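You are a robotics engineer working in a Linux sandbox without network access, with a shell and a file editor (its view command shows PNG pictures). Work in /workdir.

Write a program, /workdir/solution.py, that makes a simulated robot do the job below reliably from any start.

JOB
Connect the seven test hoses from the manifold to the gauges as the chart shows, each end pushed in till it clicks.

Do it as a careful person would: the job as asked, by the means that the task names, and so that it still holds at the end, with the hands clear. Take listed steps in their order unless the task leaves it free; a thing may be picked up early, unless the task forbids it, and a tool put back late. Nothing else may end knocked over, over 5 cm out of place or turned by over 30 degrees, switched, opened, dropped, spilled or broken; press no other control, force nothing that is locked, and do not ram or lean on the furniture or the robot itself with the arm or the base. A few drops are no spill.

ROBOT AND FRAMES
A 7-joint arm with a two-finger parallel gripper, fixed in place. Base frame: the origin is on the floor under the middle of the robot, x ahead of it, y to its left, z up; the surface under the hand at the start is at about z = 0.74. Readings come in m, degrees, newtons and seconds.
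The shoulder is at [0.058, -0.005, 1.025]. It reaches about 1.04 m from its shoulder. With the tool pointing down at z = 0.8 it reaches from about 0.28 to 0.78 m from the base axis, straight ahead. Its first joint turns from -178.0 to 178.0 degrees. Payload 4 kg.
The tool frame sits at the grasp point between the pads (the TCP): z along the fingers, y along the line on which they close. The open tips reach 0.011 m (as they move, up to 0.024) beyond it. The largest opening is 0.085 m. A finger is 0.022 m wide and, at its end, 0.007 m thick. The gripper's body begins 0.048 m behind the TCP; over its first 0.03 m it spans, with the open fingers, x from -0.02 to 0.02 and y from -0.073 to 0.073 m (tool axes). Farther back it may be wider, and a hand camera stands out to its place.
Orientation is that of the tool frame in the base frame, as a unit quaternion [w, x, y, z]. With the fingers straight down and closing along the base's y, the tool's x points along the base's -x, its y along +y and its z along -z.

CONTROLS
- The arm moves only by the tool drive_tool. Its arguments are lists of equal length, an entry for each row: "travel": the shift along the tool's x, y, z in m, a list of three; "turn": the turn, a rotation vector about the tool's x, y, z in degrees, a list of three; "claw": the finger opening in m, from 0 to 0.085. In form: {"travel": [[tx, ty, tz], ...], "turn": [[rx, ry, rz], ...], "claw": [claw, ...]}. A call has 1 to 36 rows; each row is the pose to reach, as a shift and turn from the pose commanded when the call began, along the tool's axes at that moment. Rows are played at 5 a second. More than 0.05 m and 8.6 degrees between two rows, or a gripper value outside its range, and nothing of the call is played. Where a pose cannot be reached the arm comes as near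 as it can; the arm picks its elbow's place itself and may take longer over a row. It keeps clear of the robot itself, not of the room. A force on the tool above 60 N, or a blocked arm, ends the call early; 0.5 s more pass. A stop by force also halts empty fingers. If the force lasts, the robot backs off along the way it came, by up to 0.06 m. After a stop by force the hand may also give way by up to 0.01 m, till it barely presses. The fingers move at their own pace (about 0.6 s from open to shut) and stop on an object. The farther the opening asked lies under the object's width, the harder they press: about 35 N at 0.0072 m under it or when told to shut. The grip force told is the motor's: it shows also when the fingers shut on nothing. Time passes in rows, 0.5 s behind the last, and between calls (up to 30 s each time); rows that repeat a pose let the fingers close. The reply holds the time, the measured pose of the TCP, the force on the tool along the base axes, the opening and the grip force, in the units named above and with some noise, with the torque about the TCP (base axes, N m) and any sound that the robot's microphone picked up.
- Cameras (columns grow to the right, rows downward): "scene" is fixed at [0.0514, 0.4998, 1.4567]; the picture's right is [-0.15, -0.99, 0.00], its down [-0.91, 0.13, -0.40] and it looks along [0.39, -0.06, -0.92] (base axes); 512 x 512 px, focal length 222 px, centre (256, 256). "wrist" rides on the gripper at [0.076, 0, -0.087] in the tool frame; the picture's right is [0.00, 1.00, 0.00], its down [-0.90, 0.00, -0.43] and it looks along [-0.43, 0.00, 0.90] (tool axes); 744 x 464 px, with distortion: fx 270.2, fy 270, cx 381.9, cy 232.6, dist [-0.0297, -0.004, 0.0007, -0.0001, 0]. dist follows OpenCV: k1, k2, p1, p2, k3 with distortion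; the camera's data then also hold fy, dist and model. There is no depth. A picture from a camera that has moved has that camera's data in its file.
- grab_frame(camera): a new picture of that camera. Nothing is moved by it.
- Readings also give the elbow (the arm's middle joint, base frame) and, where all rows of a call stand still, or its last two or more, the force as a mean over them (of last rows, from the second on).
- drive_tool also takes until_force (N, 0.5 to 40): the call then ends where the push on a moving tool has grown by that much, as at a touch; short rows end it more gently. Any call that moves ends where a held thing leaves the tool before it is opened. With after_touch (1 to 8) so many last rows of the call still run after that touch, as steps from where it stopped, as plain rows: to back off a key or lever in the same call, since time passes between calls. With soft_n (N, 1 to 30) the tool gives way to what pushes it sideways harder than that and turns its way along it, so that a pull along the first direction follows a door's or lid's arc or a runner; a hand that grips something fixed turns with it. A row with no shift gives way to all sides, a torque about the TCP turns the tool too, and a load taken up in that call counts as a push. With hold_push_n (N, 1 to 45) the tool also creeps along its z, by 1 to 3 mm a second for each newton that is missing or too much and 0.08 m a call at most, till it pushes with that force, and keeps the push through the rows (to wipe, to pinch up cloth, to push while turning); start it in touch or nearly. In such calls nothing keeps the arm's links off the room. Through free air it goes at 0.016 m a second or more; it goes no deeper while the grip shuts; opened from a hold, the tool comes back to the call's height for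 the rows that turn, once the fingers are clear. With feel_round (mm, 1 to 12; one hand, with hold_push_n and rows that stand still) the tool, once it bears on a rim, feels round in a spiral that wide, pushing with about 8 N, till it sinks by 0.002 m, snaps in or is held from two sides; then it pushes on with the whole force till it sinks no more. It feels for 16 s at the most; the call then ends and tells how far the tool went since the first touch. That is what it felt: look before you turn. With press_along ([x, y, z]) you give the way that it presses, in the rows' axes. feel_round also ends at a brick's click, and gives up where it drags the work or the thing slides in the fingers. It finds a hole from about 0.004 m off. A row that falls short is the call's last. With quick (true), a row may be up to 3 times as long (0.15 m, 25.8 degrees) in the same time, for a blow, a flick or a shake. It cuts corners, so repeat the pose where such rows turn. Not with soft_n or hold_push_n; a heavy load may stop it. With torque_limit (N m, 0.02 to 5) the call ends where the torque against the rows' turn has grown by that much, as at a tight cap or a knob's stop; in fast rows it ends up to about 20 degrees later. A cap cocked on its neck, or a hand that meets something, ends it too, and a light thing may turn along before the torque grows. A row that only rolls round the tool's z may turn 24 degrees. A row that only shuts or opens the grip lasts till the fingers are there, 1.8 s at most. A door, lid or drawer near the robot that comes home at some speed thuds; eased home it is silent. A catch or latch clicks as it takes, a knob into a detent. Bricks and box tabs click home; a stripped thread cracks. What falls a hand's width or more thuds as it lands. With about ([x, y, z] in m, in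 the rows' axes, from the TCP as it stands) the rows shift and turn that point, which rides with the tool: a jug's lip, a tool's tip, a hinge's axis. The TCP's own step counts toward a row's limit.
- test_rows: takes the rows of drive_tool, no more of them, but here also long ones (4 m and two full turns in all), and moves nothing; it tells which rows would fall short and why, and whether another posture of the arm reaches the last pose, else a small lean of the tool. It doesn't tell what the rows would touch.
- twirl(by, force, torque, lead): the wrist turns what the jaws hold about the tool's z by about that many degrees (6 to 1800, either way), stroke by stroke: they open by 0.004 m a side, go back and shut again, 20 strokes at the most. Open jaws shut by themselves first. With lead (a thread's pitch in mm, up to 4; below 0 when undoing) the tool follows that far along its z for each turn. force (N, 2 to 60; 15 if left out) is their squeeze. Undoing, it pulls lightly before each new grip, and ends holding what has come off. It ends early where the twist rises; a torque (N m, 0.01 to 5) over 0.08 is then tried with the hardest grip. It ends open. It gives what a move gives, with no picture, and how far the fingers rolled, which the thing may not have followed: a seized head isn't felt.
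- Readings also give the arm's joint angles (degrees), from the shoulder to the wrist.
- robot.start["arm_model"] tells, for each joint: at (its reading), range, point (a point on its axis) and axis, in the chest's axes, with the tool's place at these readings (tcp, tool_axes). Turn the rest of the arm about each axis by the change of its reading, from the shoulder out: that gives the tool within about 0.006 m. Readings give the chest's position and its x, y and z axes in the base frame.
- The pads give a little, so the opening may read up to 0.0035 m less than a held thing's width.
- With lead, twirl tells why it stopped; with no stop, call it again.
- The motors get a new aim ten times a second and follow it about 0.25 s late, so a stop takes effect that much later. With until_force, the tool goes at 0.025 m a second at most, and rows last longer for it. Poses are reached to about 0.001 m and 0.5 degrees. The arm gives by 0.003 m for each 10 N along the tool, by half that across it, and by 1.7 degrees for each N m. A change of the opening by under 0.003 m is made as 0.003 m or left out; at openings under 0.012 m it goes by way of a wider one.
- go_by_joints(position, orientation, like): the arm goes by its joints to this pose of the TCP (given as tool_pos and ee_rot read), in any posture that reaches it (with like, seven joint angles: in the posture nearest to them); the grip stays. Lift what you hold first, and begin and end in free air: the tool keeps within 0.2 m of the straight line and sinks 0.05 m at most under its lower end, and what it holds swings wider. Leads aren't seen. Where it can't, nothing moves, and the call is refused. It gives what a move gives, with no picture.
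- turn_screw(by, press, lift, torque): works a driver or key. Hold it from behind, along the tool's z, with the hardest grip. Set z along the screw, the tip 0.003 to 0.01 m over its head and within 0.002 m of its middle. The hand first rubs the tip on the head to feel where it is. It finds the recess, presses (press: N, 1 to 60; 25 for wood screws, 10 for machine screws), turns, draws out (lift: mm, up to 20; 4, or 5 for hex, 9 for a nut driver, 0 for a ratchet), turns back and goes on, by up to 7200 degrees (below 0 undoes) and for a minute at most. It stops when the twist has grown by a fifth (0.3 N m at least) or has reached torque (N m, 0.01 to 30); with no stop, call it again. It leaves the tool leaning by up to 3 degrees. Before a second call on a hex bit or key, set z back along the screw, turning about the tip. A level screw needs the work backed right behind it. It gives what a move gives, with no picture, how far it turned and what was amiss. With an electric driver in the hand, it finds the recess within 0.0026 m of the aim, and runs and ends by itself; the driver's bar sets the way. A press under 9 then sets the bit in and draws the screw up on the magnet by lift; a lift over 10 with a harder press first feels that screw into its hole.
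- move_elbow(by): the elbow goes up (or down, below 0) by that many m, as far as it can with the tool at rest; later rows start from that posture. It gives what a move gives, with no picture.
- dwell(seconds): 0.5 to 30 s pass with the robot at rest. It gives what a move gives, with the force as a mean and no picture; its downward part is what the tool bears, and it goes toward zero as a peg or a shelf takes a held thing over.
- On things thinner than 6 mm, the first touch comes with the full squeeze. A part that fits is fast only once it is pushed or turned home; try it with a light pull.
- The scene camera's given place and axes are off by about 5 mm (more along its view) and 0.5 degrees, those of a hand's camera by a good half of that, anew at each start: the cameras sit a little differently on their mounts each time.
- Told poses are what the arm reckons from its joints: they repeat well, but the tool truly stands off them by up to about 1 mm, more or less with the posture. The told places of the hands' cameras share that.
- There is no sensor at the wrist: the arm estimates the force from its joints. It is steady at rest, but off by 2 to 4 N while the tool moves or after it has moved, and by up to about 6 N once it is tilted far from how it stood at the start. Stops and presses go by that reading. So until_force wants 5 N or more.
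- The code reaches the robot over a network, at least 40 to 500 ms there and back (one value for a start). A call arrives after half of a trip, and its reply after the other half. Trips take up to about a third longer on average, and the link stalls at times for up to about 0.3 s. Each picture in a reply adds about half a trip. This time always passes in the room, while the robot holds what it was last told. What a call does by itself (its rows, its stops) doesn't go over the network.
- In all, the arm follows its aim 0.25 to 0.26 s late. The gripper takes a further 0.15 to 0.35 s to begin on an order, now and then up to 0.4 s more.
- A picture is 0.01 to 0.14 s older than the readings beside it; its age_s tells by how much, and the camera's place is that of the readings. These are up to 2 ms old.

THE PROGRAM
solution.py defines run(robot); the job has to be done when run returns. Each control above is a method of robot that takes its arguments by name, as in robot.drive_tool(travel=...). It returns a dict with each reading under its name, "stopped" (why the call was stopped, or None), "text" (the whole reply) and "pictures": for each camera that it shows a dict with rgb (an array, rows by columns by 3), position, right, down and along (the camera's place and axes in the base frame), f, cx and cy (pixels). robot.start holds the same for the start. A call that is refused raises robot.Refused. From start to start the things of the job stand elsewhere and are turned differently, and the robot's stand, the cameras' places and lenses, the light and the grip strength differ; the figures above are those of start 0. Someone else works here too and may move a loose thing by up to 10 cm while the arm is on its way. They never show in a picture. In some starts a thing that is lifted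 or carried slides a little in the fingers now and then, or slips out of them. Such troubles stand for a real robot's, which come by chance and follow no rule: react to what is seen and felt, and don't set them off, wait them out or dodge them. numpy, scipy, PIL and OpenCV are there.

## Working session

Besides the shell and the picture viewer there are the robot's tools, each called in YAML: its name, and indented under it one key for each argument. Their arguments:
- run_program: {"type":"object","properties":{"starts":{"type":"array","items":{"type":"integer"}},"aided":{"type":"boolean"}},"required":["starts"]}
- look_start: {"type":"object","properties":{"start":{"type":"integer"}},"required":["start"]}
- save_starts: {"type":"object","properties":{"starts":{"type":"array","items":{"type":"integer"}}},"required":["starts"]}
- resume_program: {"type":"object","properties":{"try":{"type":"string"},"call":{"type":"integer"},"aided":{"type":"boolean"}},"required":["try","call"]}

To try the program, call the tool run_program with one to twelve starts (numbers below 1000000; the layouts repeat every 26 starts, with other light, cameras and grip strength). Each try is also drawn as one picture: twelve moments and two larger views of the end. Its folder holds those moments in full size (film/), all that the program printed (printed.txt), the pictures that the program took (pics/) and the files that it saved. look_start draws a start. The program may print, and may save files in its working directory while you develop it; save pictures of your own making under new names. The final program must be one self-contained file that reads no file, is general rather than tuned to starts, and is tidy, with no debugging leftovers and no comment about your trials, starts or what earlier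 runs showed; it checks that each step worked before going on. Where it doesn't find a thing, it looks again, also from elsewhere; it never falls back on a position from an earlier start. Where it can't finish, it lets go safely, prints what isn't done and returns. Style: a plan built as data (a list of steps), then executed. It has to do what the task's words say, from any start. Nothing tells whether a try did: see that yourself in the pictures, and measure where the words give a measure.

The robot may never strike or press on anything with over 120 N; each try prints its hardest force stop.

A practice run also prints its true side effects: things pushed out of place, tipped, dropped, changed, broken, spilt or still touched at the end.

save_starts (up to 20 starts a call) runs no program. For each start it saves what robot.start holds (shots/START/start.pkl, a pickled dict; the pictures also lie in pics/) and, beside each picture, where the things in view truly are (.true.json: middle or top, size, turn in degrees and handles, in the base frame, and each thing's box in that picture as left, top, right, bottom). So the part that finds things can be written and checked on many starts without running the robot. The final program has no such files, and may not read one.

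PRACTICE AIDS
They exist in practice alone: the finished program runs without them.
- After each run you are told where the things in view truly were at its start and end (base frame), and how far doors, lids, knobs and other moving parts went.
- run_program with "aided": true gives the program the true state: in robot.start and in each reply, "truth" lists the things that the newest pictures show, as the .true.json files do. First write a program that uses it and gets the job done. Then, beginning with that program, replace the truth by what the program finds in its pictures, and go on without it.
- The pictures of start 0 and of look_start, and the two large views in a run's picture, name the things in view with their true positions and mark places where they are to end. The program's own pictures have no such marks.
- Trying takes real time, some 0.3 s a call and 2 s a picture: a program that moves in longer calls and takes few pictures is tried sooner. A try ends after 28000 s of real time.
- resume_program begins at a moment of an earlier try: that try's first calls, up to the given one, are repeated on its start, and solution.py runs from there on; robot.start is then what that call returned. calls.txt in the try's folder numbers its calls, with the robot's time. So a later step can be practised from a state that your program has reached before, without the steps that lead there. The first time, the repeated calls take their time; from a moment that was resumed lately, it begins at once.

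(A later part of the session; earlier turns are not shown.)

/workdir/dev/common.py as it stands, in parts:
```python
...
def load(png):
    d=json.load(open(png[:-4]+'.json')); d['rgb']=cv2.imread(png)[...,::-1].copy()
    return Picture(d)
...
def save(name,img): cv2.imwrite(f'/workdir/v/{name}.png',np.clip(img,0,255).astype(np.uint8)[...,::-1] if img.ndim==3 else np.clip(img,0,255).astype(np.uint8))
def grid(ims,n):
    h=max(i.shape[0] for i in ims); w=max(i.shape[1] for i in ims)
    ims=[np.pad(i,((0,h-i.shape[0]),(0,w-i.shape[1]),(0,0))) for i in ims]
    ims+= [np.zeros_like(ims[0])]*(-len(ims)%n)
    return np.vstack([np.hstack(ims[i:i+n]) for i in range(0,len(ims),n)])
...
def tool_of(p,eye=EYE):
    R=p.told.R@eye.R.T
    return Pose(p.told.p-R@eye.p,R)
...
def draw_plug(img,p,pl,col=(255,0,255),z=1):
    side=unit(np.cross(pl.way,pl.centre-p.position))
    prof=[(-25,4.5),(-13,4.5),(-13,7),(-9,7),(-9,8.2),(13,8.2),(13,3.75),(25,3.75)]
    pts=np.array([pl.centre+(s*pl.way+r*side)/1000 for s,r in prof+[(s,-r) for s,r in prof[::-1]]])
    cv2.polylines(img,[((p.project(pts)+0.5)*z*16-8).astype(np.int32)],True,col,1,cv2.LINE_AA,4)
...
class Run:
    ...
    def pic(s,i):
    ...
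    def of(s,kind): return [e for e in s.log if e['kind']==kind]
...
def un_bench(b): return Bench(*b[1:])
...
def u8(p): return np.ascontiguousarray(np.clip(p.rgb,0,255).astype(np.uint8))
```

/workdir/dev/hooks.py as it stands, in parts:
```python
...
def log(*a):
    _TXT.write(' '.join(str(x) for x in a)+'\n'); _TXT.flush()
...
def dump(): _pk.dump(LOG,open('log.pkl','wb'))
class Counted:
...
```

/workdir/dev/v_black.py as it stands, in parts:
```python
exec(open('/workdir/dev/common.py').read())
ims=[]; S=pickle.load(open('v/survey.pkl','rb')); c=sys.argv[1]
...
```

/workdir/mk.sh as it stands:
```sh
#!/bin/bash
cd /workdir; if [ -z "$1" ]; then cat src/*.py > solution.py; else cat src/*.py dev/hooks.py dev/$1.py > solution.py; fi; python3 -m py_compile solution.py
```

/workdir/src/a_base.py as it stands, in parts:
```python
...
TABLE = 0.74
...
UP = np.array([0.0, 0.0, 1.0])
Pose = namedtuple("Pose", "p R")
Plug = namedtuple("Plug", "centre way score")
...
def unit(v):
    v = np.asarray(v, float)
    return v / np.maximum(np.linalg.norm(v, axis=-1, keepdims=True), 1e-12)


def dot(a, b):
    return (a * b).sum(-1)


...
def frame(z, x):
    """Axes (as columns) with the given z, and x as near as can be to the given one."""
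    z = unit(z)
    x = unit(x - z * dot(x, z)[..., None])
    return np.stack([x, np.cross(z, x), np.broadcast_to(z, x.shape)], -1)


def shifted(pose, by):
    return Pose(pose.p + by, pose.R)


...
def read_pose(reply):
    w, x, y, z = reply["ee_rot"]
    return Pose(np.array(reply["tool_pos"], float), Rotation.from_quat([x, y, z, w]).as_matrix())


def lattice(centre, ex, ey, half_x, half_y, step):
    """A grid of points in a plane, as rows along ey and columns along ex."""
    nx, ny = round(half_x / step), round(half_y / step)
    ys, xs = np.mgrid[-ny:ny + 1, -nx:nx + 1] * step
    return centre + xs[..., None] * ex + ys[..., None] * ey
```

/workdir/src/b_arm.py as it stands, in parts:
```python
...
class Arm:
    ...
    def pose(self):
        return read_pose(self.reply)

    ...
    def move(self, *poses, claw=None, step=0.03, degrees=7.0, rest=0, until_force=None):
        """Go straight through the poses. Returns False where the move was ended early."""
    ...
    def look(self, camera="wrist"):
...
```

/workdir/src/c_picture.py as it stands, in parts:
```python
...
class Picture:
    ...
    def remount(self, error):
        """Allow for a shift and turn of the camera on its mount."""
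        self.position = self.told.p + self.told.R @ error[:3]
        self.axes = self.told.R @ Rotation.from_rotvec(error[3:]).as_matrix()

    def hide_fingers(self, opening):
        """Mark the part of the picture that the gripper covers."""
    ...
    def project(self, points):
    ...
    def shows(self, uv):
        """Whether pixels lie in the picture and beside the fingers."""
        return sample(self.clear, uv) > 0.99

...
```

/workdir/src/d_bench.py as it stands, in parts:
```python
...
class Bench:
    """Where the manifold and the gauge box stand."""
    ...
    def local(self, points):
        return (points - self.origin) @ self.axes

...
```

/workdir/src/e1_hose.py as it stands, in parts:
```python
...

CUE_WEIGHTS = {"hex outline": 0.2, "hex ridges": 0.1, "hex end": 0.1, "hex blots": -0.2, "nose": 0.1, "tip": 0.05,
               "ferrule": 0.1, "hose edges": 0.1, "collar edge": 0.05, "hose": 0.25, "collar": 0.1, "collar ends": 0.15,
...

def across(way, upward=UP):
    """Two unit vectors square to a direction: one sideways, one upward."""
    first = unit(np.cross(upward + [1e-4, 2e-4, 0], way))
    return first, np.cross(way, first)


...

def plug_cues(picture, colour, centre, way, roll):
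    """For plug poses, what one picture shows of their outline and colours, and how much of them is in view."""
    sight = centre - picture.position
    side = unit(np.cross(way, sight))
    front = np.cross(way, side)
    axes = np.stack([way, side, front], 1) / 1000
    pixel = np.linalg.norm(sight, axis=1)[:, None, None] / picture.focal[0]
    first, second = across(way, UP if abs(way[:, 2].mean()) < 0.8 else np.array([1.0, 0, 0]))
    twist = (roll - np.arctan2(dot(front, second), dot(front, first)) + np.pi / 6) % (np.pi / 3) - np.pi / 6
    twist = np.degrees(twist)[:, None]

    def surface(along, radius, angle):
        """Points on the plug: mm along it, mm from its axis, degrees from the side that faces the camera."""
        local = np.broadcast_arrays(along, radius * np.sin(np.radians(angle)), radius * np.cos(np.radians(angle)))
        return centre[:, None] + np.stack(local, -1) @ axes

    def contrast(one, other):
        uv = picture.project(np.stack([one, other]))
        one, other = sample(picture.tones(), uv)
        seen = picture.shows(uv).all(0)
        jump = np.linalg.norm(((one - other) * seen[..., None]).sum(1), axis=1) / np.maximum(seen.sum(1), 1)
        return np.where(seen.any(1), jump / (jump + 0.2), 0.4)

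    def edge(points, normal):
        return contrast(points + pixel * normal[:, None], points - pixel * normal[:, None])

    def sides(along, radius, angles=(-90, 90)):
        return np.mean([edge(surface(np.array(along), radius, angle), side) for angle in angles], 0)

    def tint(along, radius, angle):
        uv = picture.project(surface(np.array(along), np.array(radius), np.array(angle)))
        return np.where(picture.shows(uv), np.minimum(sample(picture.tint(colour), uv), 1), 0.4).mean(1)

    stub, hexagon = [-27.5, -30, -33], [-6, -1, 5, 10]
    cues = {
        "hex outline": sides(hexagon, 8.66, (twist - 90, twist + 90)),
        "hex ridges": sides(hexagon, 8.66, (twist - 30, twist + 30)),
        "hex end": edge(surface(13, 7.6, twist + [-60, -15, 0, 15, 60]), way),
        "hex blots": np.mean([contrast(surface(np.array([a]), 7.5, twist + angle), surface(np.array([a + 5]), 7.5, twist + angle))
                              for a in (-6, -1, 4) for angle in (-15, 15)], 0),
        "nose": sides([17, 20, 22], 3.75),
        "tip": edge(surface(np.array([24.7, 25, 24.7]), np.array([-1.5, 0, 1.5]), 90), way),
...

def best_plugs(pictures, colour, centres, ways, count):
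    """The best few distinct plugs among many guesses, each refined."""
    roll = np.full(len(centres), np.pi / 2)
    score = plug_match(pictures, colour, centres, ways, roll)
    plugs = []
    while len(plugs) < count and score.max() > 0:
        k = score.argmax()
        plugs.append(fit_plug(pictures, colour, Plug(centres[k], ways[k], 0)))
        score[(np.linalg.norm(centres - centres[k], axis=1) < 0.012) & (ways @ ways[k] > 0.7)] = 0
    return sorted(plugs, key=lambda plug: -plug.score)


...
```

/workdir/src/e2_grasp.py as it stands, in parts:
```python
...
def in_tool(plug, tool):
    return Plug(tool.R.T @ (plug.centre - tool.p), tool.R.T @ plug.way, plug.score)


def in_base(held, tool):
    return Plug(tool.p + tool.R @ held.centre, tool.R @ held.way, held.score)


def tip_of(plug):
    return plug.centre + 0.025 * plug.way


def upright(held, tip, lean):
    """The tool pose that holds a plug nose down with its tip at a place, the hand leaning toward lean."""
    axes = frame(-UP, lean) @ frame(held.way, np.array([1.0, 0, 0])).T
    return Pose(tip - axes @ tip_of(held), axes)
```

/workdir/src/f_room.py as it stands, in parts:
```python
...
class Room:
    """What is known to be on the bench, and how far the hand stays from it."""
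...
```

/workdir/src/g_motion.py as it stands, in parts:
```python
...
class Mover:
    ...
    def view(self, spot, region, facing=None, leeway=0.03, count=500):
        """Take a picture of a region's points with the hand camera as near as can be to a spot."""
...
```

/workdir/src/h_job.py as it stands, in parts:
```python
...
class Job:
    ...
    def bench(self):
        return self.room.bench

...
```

View /workdir/v/hand.png

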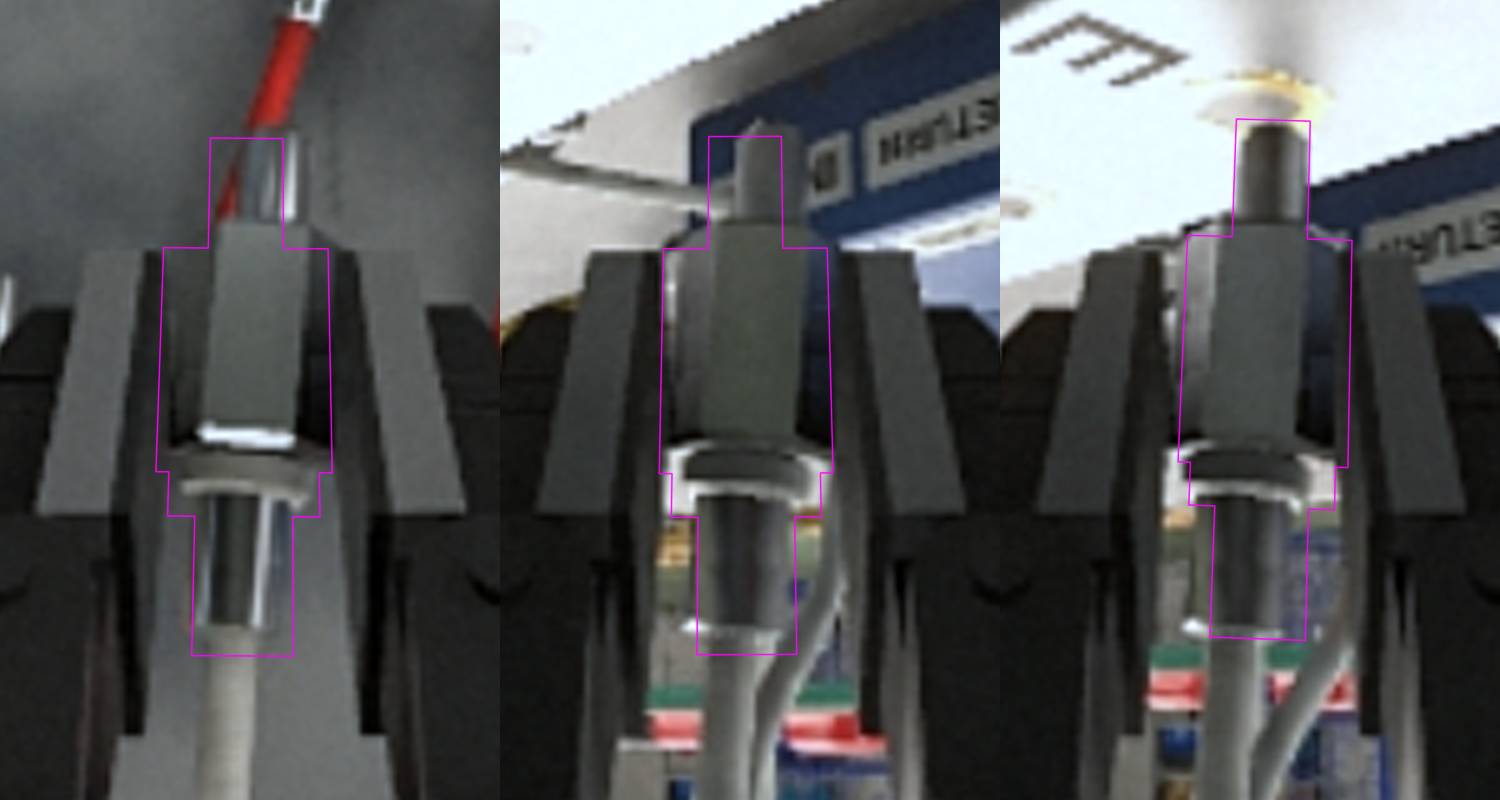

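```bash
cd /workdir && cat > dev/resume17.py <<'E'
def revive(robot,run='017_start0',start=0,call=53):
    st=_pk.load(open(f'/workdir/shots/{start}/start.pkl','rb'))
    now=dict(robot.start)
    class R: pass
    c=Counted(robot); c.start=st
    j=Job(c); LG=_pk.load(open(f'/workdir/runs/{run}/log.pkl','rb'))
    pe=[e for e in LG if e['kind']=='pic' and e['call']<=call and e['camera']=='wrist']
    j.arm.mount=pe[-1]['mount']; j.arm.balance=pe[-1]['balance']
    j.mover.room=Room(Bench(*[e for e in LG if e['kind']=='survey'][0]['bench'][1:]))
    CALLS[0]=call
    log('keys',list(now))
    j.arm.reply=now; j.arm.aim=read_pose(now)
    return j,LG
E
cat dev/resume17.py > dev/x3.py; cat >> dev/x3.py <<'E'
def L(j,p): return (j.bench.local(p)*1000).round(1)
def run(robot):
    j,LG=revive(robot,call=52); arm=j.arm; b=j.bench
    held=Plug(np.array([-0.0051,-0.0004,0.0235]),np.array([0.6749,-0.0035,0.7379]),1)
    lean=unit(-b.ex-b.ey); side=np.cross(UP,lean); top=b.ports[4]
    arm.claw=0; arm.aim=upright(held,top+0.004*UP,lean)
    ty=arm.aim.R[:,1]
    def touch(a,y):
        off=(a*lean+y*ty)/1000
        arm.move(shifted(arm.aim,(top[2]+0.005-tip_of(in_base(held,arm.aim))[2])*UP),upright(held,top+off+0.005*UP,lean),rest=2); F0=arm.force
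        arm.move(upright(held,top+off-0.005*UP,lean),step=0.002,until_force=5)
        d=(top-tip_of(in_base(held,arm.pose)))
        F=arm.force-F0
        log('TOUCH',a,y,'depth %.1f'%(d[2]*1000),'moved %.1f %.1f'%(-(d+off)@lean*1000,-(d+off)@ty*1000),np.array([F@lean,F@ty,F[2]]).round(1))
    try:
        for a in (-7,7,-5,5,-4,4,-3,3,-2,2,-1,1,0): touch(a,-2.3)
        arm.look()
        for y in (-7,3,-6,2,-5,1,-4,0,-3,-1): touch(0,y)
        arm.look()
    finally: dump()
E
./mk.sh x3
```

```text
(no output)
```

resume_program:
  try: "017_start0"
  call: 52

```text
start 0: the program ran to its end; ended at 237 s after 48 calls; force stops 0; side effects: th white hose b is still touched; picture: runs/018_start0/film.png
truly, at the start (base frame, m): red test hose middle [0.469, 0.242, 0.743]; red hose plug middle [0.378, 0.301, 0.747], turned 126.0 degrees; red hose plug middle [0.406, 0.33, 0.747], turned 141.0 degrees; blue test hose middle [0.013, 0.634, 0.743]; blue hose plug middle [0.079, 0.549, 0.747], turned 139.0 degrees; blue hose plug middle [0.106, 0.58, 0.747], turned 147.0 degrees; yellow test hose middle [0.691, 0.388, 0.743]; yellow hose plug middle [0.593, 0.433, 0.747], turned 148.0 degrees; yellow hose plug middle [0.616, 0.466, 0.747], turned 145.0 degrees; green test hose middle [0.14, 0.784, 0.744]; green hose plug middle [0.229, 0.724, 0.748], turned -22.0 degrees; green hose plug middle [0.248, 0.761, 0.747], turned 175.0 degrees; white test hose middle [0.533, 0.184, 0.745]; white hose plug middle [0.432, 0.217, 0.747], turned 90.0 degrees; white hose plug middle [0.448, 0.25, 0.748], turned -27.0 degrees; orange test hose middle [0.155, 0.73, 0.745]
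truly, at the end (base frame, m): red test hose middle [0.469, 0.243, 0.743]; red hose plug middle [0.377, 0.301, 0.747], turned 138.0 degrees; red hose plug middle [0.406, 0.33, 0.747], turned 138.0 degrees; blue test hose middle [0.013, 0.634, 0.743]; blue hose plug middle [0.079, 0.549, 0.747], turned 139.0 degrees; blue hose plug middle [0.106, 0.58, 0.747], turned 147.0 degrees; yellow test hose middle [0.691, 0.388, 0.743]; yellow hose plug middle [0.593, 0.433, 0.747], turned 148.0 degrees; yellow hose plug middle [0.616, 0.466, 0.747], turned 145.0 degrees; green test hose middle [0.14, 0.784, 0.744]; green hose plug middle [0.229, 0.724, 0.748], turned -22.0 degrees; green hose plug middle [0.248, 0.761, 0.747], turned 175.0 degrees; white test hose middle [0.444, 0.427, 0.788]; white hose plug middle [0.492, 0.289, 0.749], turned -169.0 degrees; white hose plug middle [0.357, 0.449, 0.807], turned 0.0 degrees; orange test hose middle [0.155, 0.73, 0.745]
```

```bash
cd /workdir && grep -E "TOUCH|keys" runs/018_start0/log.txt | cut -c1-300; ls runs/018_start0/pics
```

```text
keys ['stopped', 'text', 'time', 'tool_pos', 'ee_rot', 'wrist_force', 'mean force', 'torque', 'opening', 'grip_force', 'joint angles', 'elbow', "joints allow a turn about the tool's z of", 'chest position', 'chest axes', 'pictures', 'arm_model']
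TOUCH -7 -2.3 depth -1.8 moved 0.1 -0.1 [ 0.7 -1.3  2.1]
TOUCH 7 -2.3 depth -1.6 moved -0.9 0.6 [-0.9 -0.8 -0.4]
TOUCH -5 -2.3 depth -1.5 moved 1.1 -0.4 [-0.6 -0.2  0.4]
TOUCH 5 -2.3 depth -1.5 moved -0.3 0.4 [0.  1.4 2.8]
TOUCH -4 -2.3 depth -1.6 moved -0.2 -0.4 [ 1.3 -0.2  1.4]
TOUCH 4 -2.3 depth -1.3 moved 0.4 -0.1 [-0.5 -0.8  2.2]
TOUCH -3 -2.3 depth -1.4 moved -0.3 0.1 [0.3 0.1 3.2]
TOUCH 3 -2.3 depth -1.3 moved -0.2 0.1 [-0.7  0.4  0.3]
TOUCH -2 -2.3 depth 1.3 moved 0.6 0.2 [-1.8  2.1  1.3]
TOUCH 2 -2.3 depth -1.3 moved 0.3 -0.2 [ 0.4 -0.   2.2]
TOUCH -1 -2.3 depth 1.2 moved -0.5 0.5 [-1.1  0.3  2.2]
TOUCH 1 -2.3 depth -1.2 moved 0.1 -0.5 [0.1 0.9 0.4]
TOUCH 0 -2.3 depth -1.1 moved 0.4 0.2 [-1.9 -0.2  0.5]
TOUCH 0 -7 depth -1.1 moved 0.5 -0.2 [-0.1 -0.5  1. ]
TOUCH 0 3 depth -1.2 moved 0.3 0.2 [-0.5 -1.1  1.2]
TOUCH 0 -6 depth -1.0 moved 0.0 0.3 [-2.1 -1.   1.2]
TOUCH 0 2 depth -1.2 moved 0.1 -0.6 [0.2 0.3 1.9]
TOUCH 0 -5 depth -1.3 moved -0.7 0.3 [-0.4 -2.7  0.6]
TOUCH 0 1 depth -0.8 moved 0.2 -0.5 [ 1.7 -0.1  1.1]
TOUCH 0 -4 depth -0.9 moved 0.1 0.4 [ 1.3 -2.6  0.4]
TOUCH 0 0 depth -0.9 moved -0.4 0.4 [ 0.4 -0.4  0.1]
TOUCH 0 -3 depth -1.1 moved 0.7 0.2 [-2.   0.9  1.5]
TOUCH 0 -1 depth -0.8 moved -0.3 0.1 [-1.   1.1  1.8]
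099_wrist.json
099_wrist.png
123_wrist.json
123_wrist.png
```

```bash
cd /workdir
for d in runs/0{0,1}*_start*; do echo $d $(ls $d/pics 2>/dev/null | grep -c wrist.png); done | awk '$2>0' | head -20 | tr '\n' ';'
cat > dev/v_hand.py <<'E'
exec(open('/workdir/dev/common.py').read())
ims=[]
for d in sorted(glob.glob('/workdir/runs/0[01]*_start0')):
    n=int(os.path.basename(d)[:3])
    if n in range(5,14) or n==18:
        fs=[f for f in sorted(glob.glob(d+'/pics/*_wrist.png')) if not os.path.basename(f).startswith('000')]
        for f in fs[-2:]:
            im=cv2.imread(f)[...,::-1]; c=cv2.resize(im[210:370,347:417],None,fx=3,fy=3,interpolation=cv2.INTER_CUBIC)
            cv2.putText(c,f'{n}/{os.path.basename(f)[:3]}',(3,15),0,0.5,(255,0,255),1); ims.append(c)
save('hand',grid(ims,8)); print(len(ims))
E
python3 dev/v_hand.py
```

```text
runs/002_start1 1;runs/004_start0 11;runs/005_start0 10;runs/006_start0 2;runs/007_start0 10;runs/008_start0 10;runs/009_start0 7;runs/010_start0 6;runs/011_start0 4;runs/012_start0 15;runs/013_start0 7;runs/014_start0 13;runs/014_start12 13;runs/014_start14 13;runs/014_start15 13;runs/014_start17 13;runs/014_start18 13;runs/014_start2 13;runs/014_start20 13;runs/014_start23 13;19
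```

View /workdir/v/hand.png

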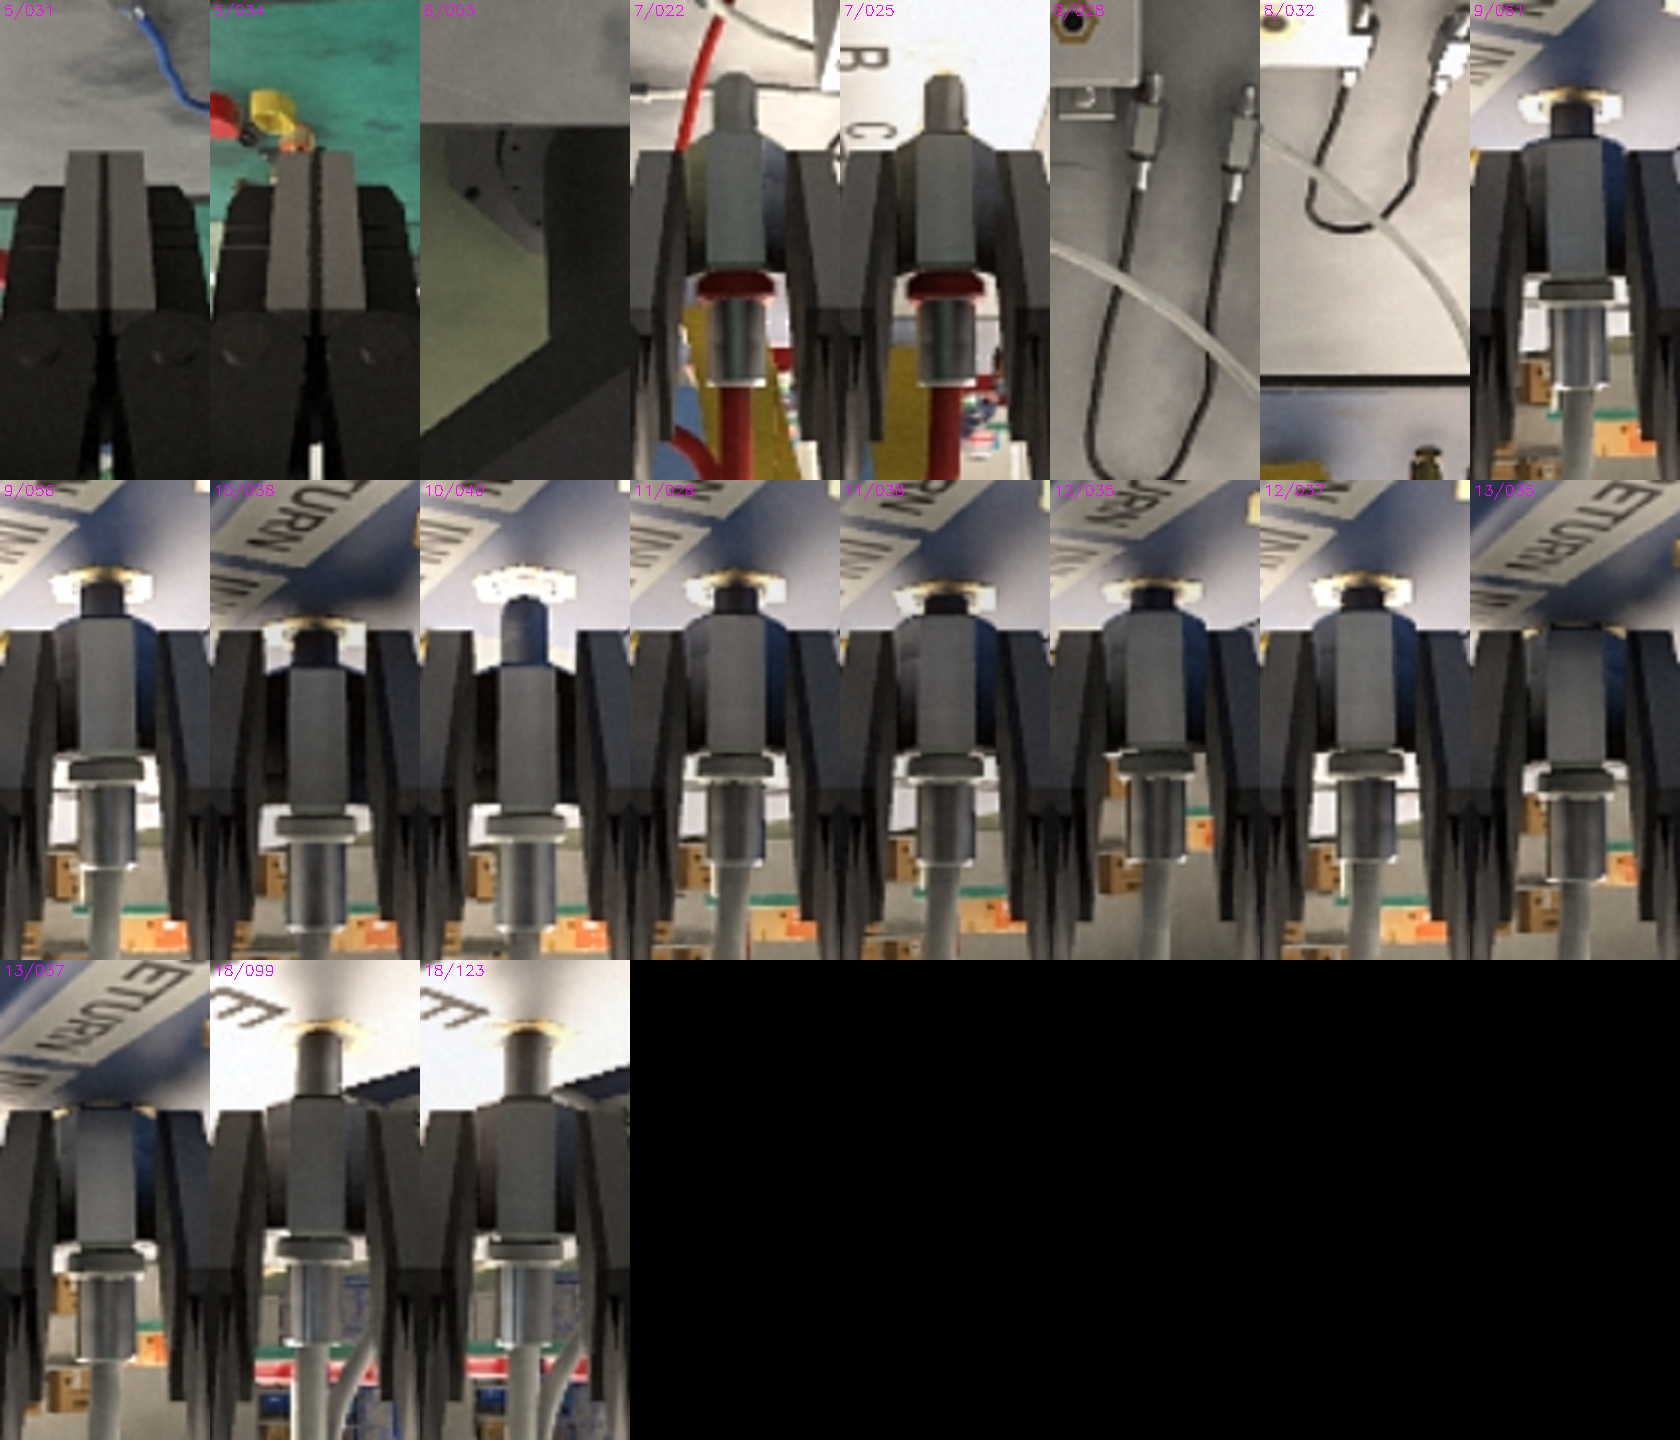

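```bash
cd /workdir && cat > dev/v_hand.py <<'E'
exec(open('/workdir/dev/common.py').read())
r=Run('017_start0'); b=un_bench(r.of('survey')[0]['bench']); m=r.meta[53]['mount']
ims=[]
for f,port in (('013_start0/pics/037_wrist.png',13),):
    p=load('/workdir/runs/'+f); p.remount(m); tool=tool_of(p)
    d=np.linalg.norm((b.ports-tool.p)[:,:2],axis=1); port=d.argmin(); print(port,d.min(),b.local(tool.p),tool.R[:,2]@b.axes)
    c=b.ports[port]+0.013*UP; way=-UP; side=unit(np.cross(way,c-p.position)); front=np.cross(way,side)
    print('front.cam',front@(p.position-c), (p.position-c)@way)
    for n in (0,0.0045,0.0075):
        g=lattice(c+n*front,side,way,0.012,0.034,0.00007)
        im=cv2.remap(p.rgb,*np.moveaxis(p.project(g),-1,0),cv2.INTER_CUBIC); im=np.ascontiguousarray(np.clip(255*(np.clip(im,0,255)/255)**0.7,0,255).astype(np.uint8))
        H,W=im.shape[:2]
        for s in range(-32,33,2):
            y=int(H/2+s/0.07); cv2.line(im,(0,y),(25,y),(255,0,255),1); cv2.putText(im,str(s),(26,y+4),0,0.4,(255,0,255),1); cv2.line(im,(W//2-6,y),(W//2+6,y),(255,0,255),1)
        for u in range(-10,11,1):
            x=int(W/2+u/0.07)
            for s in (-20,-11,0): y=int(H/2+s/0.07); cv2.line(im,(x,y-(8 if u%5==0 else 3)),(x,y+3),(0,255,0),1)
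        ims.append(im)
p=r.pic(53); f=Plug(np.array([-0.0051,0.0008,0.025]),unit([0.67,0.06,0.74]),1); f=in_base(f,p.tool)
c=f.centre; way=f.way; side=unit(np.cross(way,c-p.position)); front=np.cross(way,side)
g=lattice(c,side,way,0.012,0.034,0.00007); ims.append(np.clip(cv2.remap(p.rgb,*np.moveaxis(p.project(g),-1,0),cv2.INTER_CUBIC),0,255).astype(np.uint8))
save('hand',grid(ims,4))
E
python3 dev/v_hand.py
```

```text
13 0.019363728322792085 [0.118  0.1207 0.0666] [ 0.6224  0.3172 -0.7156]
front.cam 0.13057959991126822 -0.019863722556460184
```

View /workdir/v/hand.png

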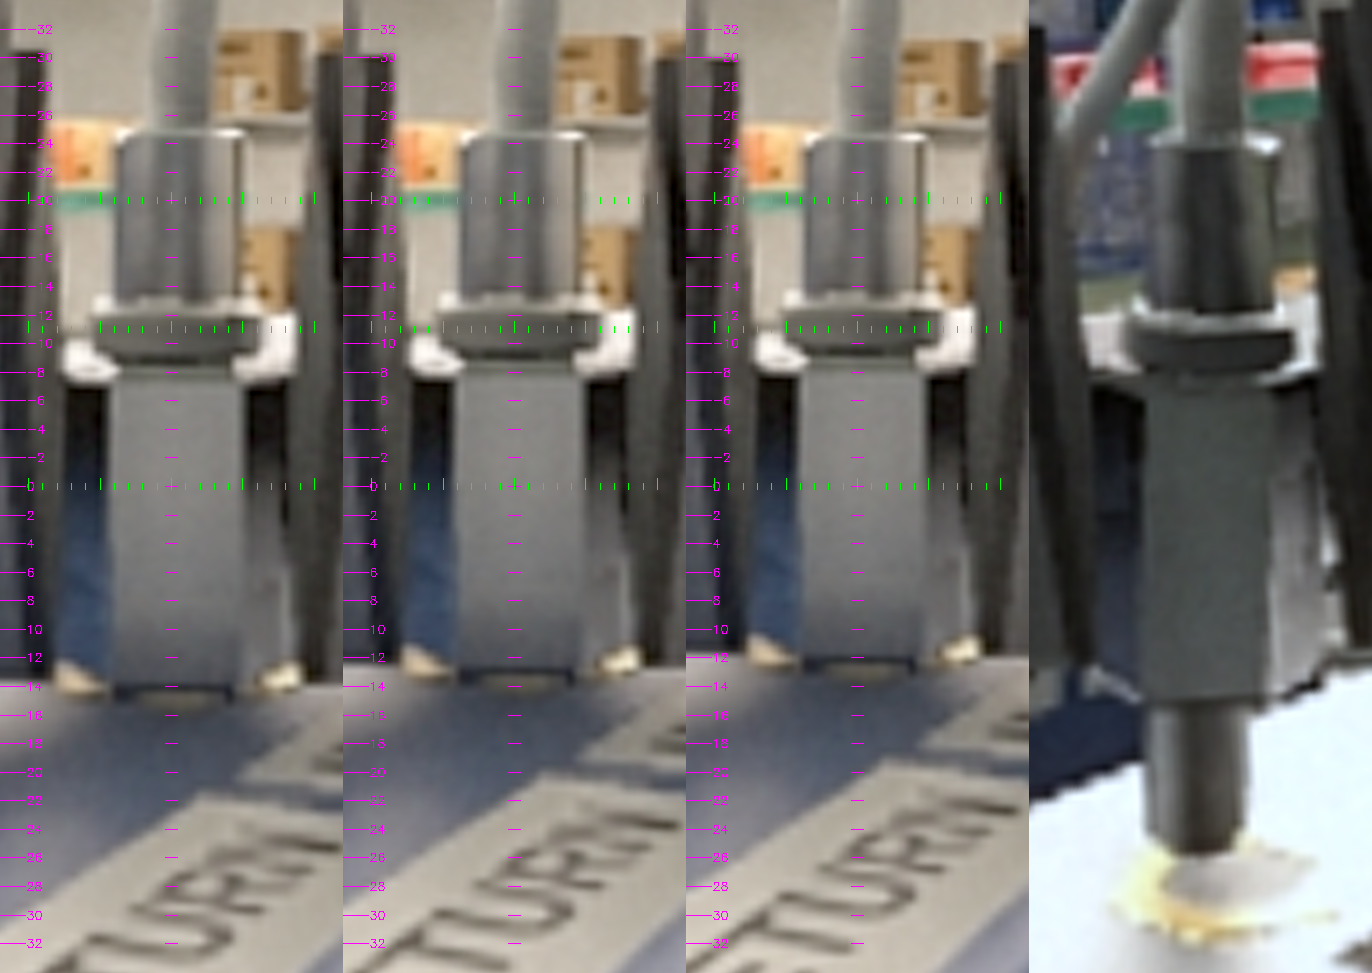

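```bash
cd /workdir && cp src/e1_hose.py dev/e1_old.txt && python3 - <<'E'
s=open('src/e1_hose.py').read()
a=s.index('CUE_WEIGHTS'); b=s.index('def across')
s=s[:a]+'''LOOSE_CUES = {"hex outline": 0.2, "hex ridges": 0.1, "hex end": 0.1, "hex blots": -0.2, "nose": 0.1, "tip": 0.05,
              "ferrule": 0.1, "hose edges": 0.1, "collar edge": 0.05, "hose": 0.25, "collar": 0.1, "collar ends": 0.15,
              "tinted ferrule": -0.12, "tinted hex": -0.08}
HELD_CUES = {"hex ridges": 0.25, "hex end": 0.15, "hex back": 0.1, "hex blots": -0.25, "nose": 0.25, "tip": 0.1,
             "ferrule": 0.1, "ferrule end": 0.08, "hose edges": 0.05, "collar sides": 0.07}


'''+s[b:]
a=s.index('    stub, hexagon ='); b=s.index('def best_plugs')
s=s[:a]+'''    def face(along, angles):
        """Points on the hexagon's flats."""
        angles = np.array(angles)
        return surface(along, 7.5 / np.cos(np.radians((angles + 30) % 60 - 30)), twist + angles)

    stub, hexagon = [-27.5, -30, -33], [-6, -1, 5, 10]
    cues = {
        "hex outline": lambda: sides(hexagon, 8.66, (twist - 90, twist + 90)),
        "hex ridges": lambda: (sides([-6, -3, 0], 8.66, (twist - 30, twist + 30))
                               + sides([4, 7, 10], 8.66, (twist - 30, twist + 30))) / 2,
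        "hex end": lambda: np.mean([edge(face(12.2, [a - 12, a + 12]), way) for a in (-60, 0, 60)], 0),
        "hex back": lambda: np.mean([edge(face(-8.2, [a - 12, a + 12]), way) for a in (-60, 0, 60)], 0),
        "hex blots": lambda: np.mean([contrast(face(a, [b]), face(a + 5, [-b])) for a in (-6, -1, 5) for b in (-15, 15)], 0),
        "nose": lambda: sides([17, 19, 21, 23], 3.5),
        "tip": lambda: edge(surface(25, 2.6, np.array([-40, 0, 40])), way),
        "ferrule": lambda: sides([-23, -20, -17], 4.4),
        "ferrule end": lambda: edge(surface(-24.6, 4.4, np.array([-50, -25, 0, 25, 50])), way),
        "hose edges": lambda: sides(stub, 2.3),
        "collar edge": lambda: edge(face(-8.5, [-55, -28, 0, 28, 55]), way),
        "collar sides": lambda: sides([-11.7, -10.3], 6),
        "hose": lambda: tint(stub, 0, 0) - 0.8 * np.maximum(tint(stub, 6, -90), tint(stub, 6, 90)),
        "collar": lambda: tint(-11, 6, [-30, 0, 30]),
        "collar ends": lambda: np.minimum(tint(-11, 6, [-55, -70]), tint(-11, 6, [55, 70])),
        "tinted ferrule": lambda: tint([-22.5, -22.5, -20, -20], 4.4, [-15, 15, -30, 30]),
        "tinted hex": lambda: tint([-5, -5, -5, 3], 7.5, [-40, 0, 40, 0]),
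    }
    in_view = picture.shows(picture.project(surface(np.arange(-30, 30, 10), 0, 0))).mean(1)
    score = sum(weight * cues[name]() for name, weight in weights.items())
    return score, in_view ** 2 / np.maximum(pixel[:, 0, 0], 0.0007)


def plug_match(pictures, colour, centre, way, roll, weights=LOOSE_CUES):
    """How well plug poses explain the pictures: about 0.7 for a plug, under 0.45 for anything else."""
    total, weight = 0.0, 250.0
    for picture in pictures:
        if picture.shows(picture.project(centre)).any():
            score, worth = plug_cues(picture, colour, centre, way, roll, weights)
            total, weight = total + worth * score, weight + worth
    return total / weight + np.zeros(len(centre))


def climb(score, spread, rounds, count):
    """The values that score best, found by sampling around the best so far."""
    random = np.random.default_rng(0)
    mean, cover = np.zeros(len(spread)), np.diag(np.square(spread))
    for _ in range(rounds):
        tries = random.multivariate_normal(mean, cover, count)
        scores = score(tries)
        best = tries[np.argsort(-scores)[:count // 8]]
        cover = 0.75 * (best - mean).T @ (best - mean) / len(best) + 0.15 * cover
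        mean = best.mean(0)
    return mean, float(scores.max())


def varied(plug, changes, upward=UP):
    """Centres and directions of a plug shifted along, beside and above itself and turned sideways and upward."""
    axes = np.stack([plug.way, *across(plug.way, upward)])
    return plug.centre + changes[..., :3] @ axes, unit(plug.way + changes[..., 3:5] @ axes[1:])


def fit_plug(pictures, colour, guess, spread=1.0, count=160):
    """Refine the pose of a loose plug."""
    def score(changes):
        centres, ways = varied(guess, changes)
        lowest = centres[:, 2] + np.minimum(0.013 * ways[:, 2] - 0.006, 0.025 * ways[:, 2] - 0.002)
        return plug_match(pictures, colour, centres, ways, changes[:, 5]) - 30 * np.maximum(TABLE - lowest, 0)

    change, best = climb(score, np.r_[spread * np.array([0.003, 0.0015, 0.0015, 0.14, 0.14]), 0.5], 9, count)
    return Plug(*varied(guess, change), best)


def fit_held(pictures, guess, pivot):
    """Refine the pose (tool frame) of a plug in the fingers, which grip it at a point along its axis."""
    spread = np.array([0.003, 0.0005, 0.001, 0.07, 0.1, 0.25])
    gripped = guess._replace(centre=(guess.centre + pivot * guess.way) * [1, 0, 1])

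    def plugs(changes):
        points, ways = varied(gripped, changes, np.array([1.0, 0, 0]))
        return Plug(points - pivot * ways, ways, 0)

    def score(changes):
        total = -0.004 * np.square(changes / spread).sum(1)
        for picture in pictures:
            centres, ways, _ = in_base(plugs(changes), picture.tool)
            total += plug_cues(picture, None, centres, ways, changes[:, 5], HELD_CUES, picture.tool.R[:, 0])[0] / len(pictures)
        return total

    change, best = climb(score, spread, 14, 1200)
    return plugs(change)._replace(score=best)


'''+s[b:]
s=s.replace("def plug_cues(picture, colour, centre, way, roll):","def plug_cues(picture, colour, centre, way, roll, weights, upward=UP):")
s=s.replace('''    first, second = across(way, UP if abs(way[:, 2].mean()) < 0.8 else np.array([1.0, 0, 0]))
    twist = (roll - np.arctan2(dot(front, second), dot(front, first)) + np.pi / 6) % (np.pi / 3) - np.pi / 6
''','''    first, second = across(way, upward)
    twist = (roll + np.arctan2(dot(front, first), dot(front, second)) + np.pi / 6) % (np.pi / 3) - np.pi / 6
''')
s=s.replace("roll = np.full(len(centres), np.pi / 2)\n    score = plug_match(pictures, colour, centres, ways, roll)","score = plug_match(pictures, colour, centres, ways, 0.0)")
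s=s.replace('''what one picture shows of their outline and colours, and how much of them is in view."""''','''how well one picture shows their outline and colours, and what its word is worth.

    At a roll of zero, a flat of the hexagon faces upward.
    """''')
open('src/e1_hose.py','w').write(s)
s=open('src/e2_grasp.py').read()
s=s.replace("tool.p + tool.R @ held.centre, tool.R @ held.way","tool.p + held.centre @ tool.R.T, held.way @ tool.R.T")
open('src/e2_grasp.py','w').write(s)
E
cat > dev/t_held.py <<'E'
exec(open('/workdir/dev/common.py').read())
r=Run('017_start0'); m=r.meta[53]['mount']
fs=['007_start0/pics/022','007_start0/pics/025','010_start0/pics/040','010_start0/pics/038','011_start0/pics/028','012_start0/pics/037','013_start0/pics/037','017_start0/pics/058','017_start0/pics/065','017_start0/pics/067','018_start0/pics/099','018_start0/pics/123']
ims=[]
for f in fs:
    p=load(f'/workdir/runs/{f}_wrist.png'); p.remount(m); p.tool=tool_of(p); p.hide_fingers(0.017)
    g=Plug(np.array([-0.005,0,0.0248]),unit([np.sin(0.7),0,np.cos(0.7)]),0)
    t=time.time(); h=fit_held([p],g,-0.004)
    print(f,(h.centre*1000).round(1),'pitch %.1f yaw %.1f'%(np.degrees(np.arctan2(h.way[0],h.way[2])),np.degrees(h.way[1])),'%.2f'%h.score,'%.1fs'%(time.time()-t),'tilt %.1f'%np.degrees(np.arccos(-in_base(h,p.tool).way[2])))
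    z=4; c=cv2.resize(u8(p),None,fx=z,fy=z,interpolation=cv2.INTER_CUBIC); draw_plug(c,p,in_base(h,p.tool),z=z); ims.append(c[220*z:375*z,350*z:414*z])
save('hand',grid(ims,6))
E
sed -i 's/prof=\[(-25,4.5).*/prof=[(-25,4.4),(-13,4.4),(-13,6),(-9,6),(-8.2,8.4),(12.2,8.4),(13,3.5),(25,3.5)]/' dev/common.py; python3 dev/t_held.py
```

```text
007_start0/pics/022 [-4.9  0.3 23.6] pitch 43.9 yaw -0.6 0.74 0.2s tilt 3.8
007_start0/pics/025 [-5.   0.3 23.6] pitch 42.7 yaw -0.4 0.80 0.2s tilt 2.6
010_start0/pics/040 [-10.3  -0.2  17.8] pitch 48.2 yaw 0.9 0.73 0.2s tilt 8.1
010_start0/pics/038 [-11.2   0.3  17.6] pitch 31.2 yaw -0.2 0.71 0.3s tilt 9.2
011_start0/pics/028 [-5.2  0.4 25.1] pitch 42.4 yaw -0.3 0.74 0.2s tilt 1.6
012_start0/pics/037 [-5.   0.1 25.2] pitch 41.2 yaw -0.9 0.80 0.3s tilt 1.1
013_start0/pics/037 [-6.9  0.7 22.2] pitch 44.0 yaw 5.2 0.51 0.2s tilt 5.9
017_start0/pics/058 [-5.1  0.2 24.7] pitch 37.6 yaw 0.9 0.60 0.3s tilt 86.4
017_start0/pics/065 [-4.3  0.6 24.8] pitch 39.7 yaw 4.5 0.65 0.2s tilt 4.4
017_start0/pics/067 [-4.3  0.7 25.5] pitch 42.7 yaw 5.4 0.68 0.3s tilt 5.5
018_start0/pics/099 [-4.7  0.6 24.4] pitch 45.0 yaw 1.1 0.74 0.2s tilt 3.0
018_start0/pics/123 [-5.1  0.3 23.6] pitch 50.5 yaw 0.5 0.74 0.2s tilt 7.9
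```

View /workdir/v/hand.png

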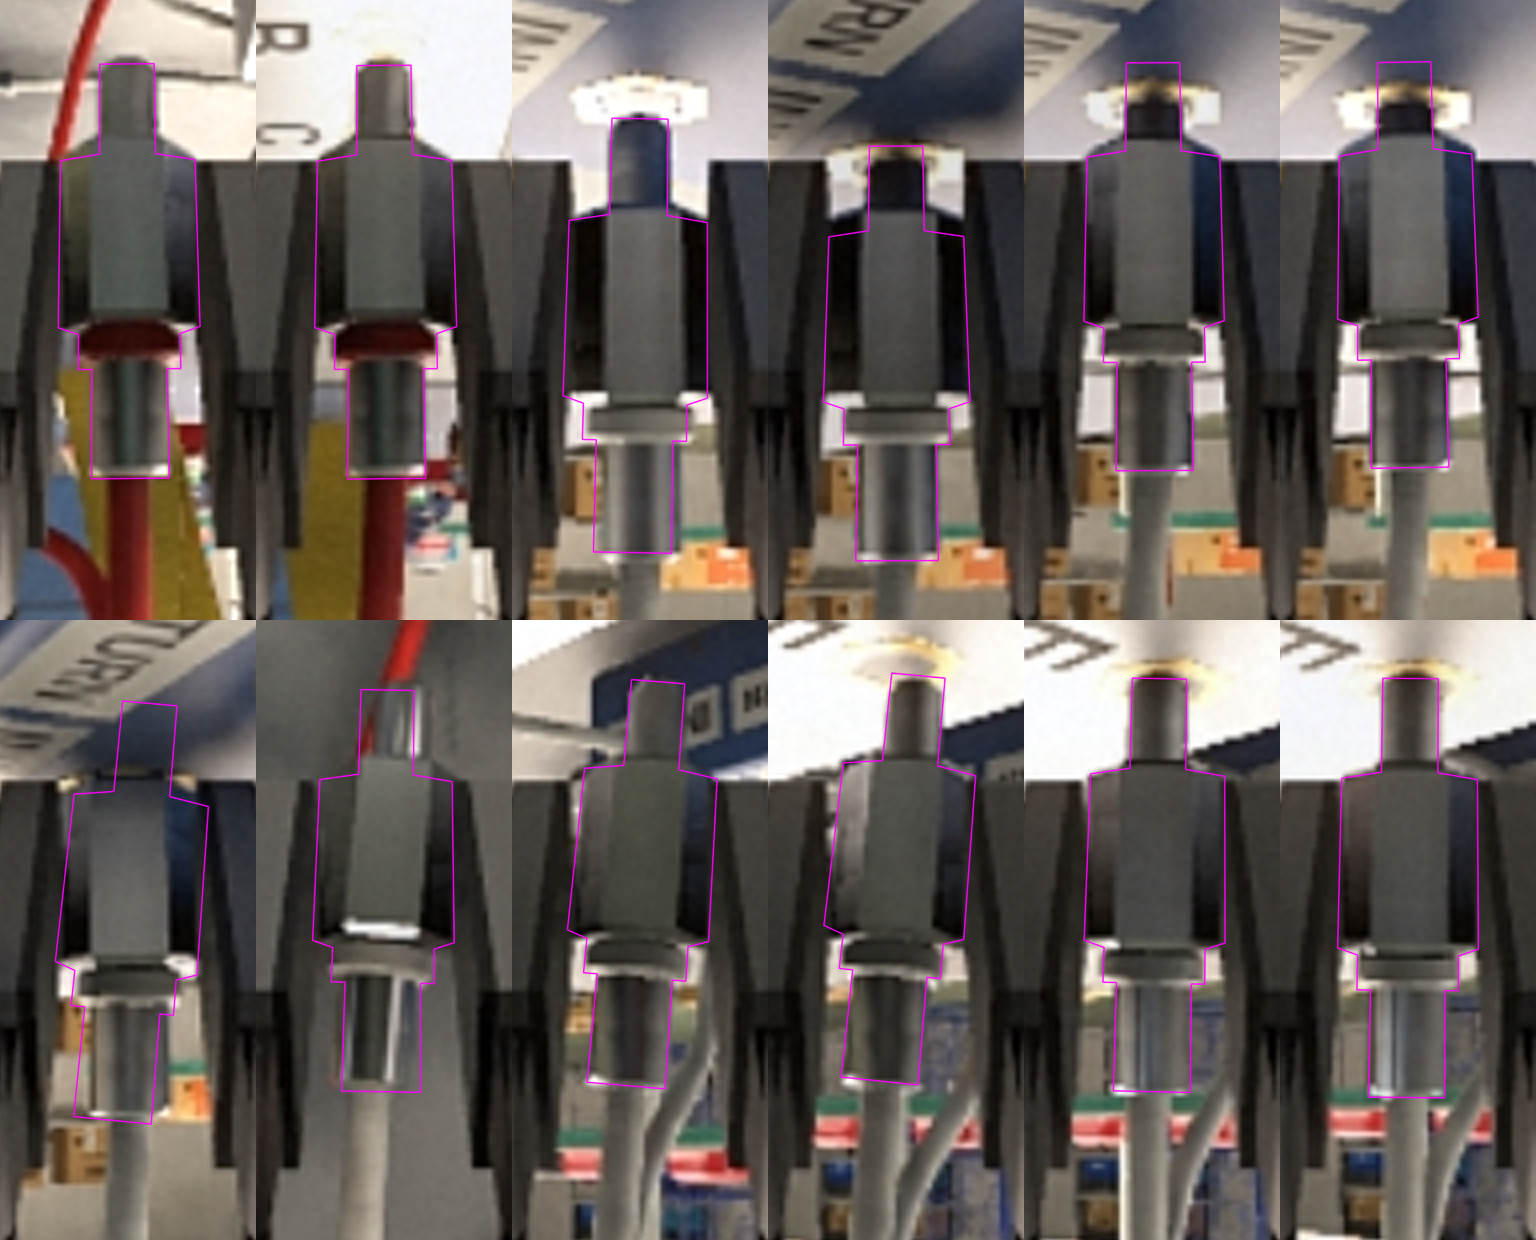

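```bash
cd /workdir && cat dev/resume17.py > dev/x3.py; cat >> dev/x3.py <<'E'
def L(j,p): return (j.bench.local(p)*1000).round(1)
def H(h): return '%s pitch %.1f yaw %.1f %.2f'%((h.centre*1000).round(1),np.degrees(np.arctan2(h.way[0],h.way[2])),np.degrees(h.way[1]),h.score)
def tr(j,colour):
    T=[t for t in (j.arm.robot.truth or []) if t['name']==colour+' hose plug']
    for t in T:
        if np.linalg.norm(t['centre']-j.arm.pose.p)<0.08: log('   TRUTH',L(j,np.array(t['centre'])),'tilt',t.get('tilt'),t.get('foot_top_z'),'in tool',(1000*j.arm.pose.R.T@(t['centre']-j.arm.pose.p)).round(1))
def run(robot):
    j,LG=revive(robot,call=52); arm=j.arm; b=j.bench
    held=Plug(np.array([-0.0051,-0.0004,0.0235]),np.array([0.6749,-0.0035,0.7379]),1)
    lean=unit(-b.ex-b.ey); side=np.cross(UP,lean); top=b.ports[4]
    arm.claw=0; arm.aim=upright(held,top+0.004*UP,lean)
    def depth(): return (top-tip_of(in_base(held,arm.pose)))[2]
    def look(pivot=-0.004):
        p=arm.look(); tr(j,'white'); h=fit_held([p],held,pivot); log('  held',H(h)); return h
    def push(n,step):
        F0=arm.force; base=arm.aim; off=np.zeros(3); c=arm.clicks
        for k in range(1,n+1):
            off=off+step*(-UP-0.2*lean)
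            arm.move(shifted(base,off),step=0.002,rest=2); F=arm.force-F0; off[:2]+=F[:2]*0.0003
            log('   push',k,'depth %.1f'%(depth()*1000),np.array([F@lean,F@side,F[2]]).round(1),arm.reply['torque'])
            if arm.clicks>c or F[2]>LIM: break
    try:
        for _ in range(2):
            held=look(); arm.move(upright(held,top+0.004*UP,lean),rest=1)
        for a in (0,-1.3,1.3,-2.6,2.6):
            off=a/1000*lean
            arm.move(shifted(arm.aim,(top[2]+0.003-tip_of(in_base(held,arm.aim))[2])*UP),upright(held,top+off+0.003*UP,lean),rest=1)
            arm.move(upright(held,top+off-0.008*UP,lean),step=0.001,until_force=5)
            log('TOUCH',a,'depth %.1f'%(depth()*1000))
            if depth()>0.002: break
        arm.move(rest=2); LIM=11; push(6,0.002); look()
        arm.move(arm.pose); d=depth()
        arm.move(claw=0.022,rest=2); look()
        plug=Plug(top+(0.025-d)*UP,-UP,1)
        R=arm.aim.R
        t=np.radians(50); R=frame(-np.sin(t)*UP-np.cos(t)*lean,lean)
        P=Pose(plug.centre+0.015*UP-R@np.array([0.011,0,0.0244]),R)
        arm.move(P,step=0.01); held=in_tool(plug,P); look(-0.02)
        arm.move(claw=0,rest=2); look(-0.02); LIM=45; push(16,0.002); look(-0.02)
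        arm.move(arm.pose); arm.move(claw=0.03,rest=1); look(-0.02)
    finally: dump()
E
./mk.sh x3
```

```text
(no output)
```

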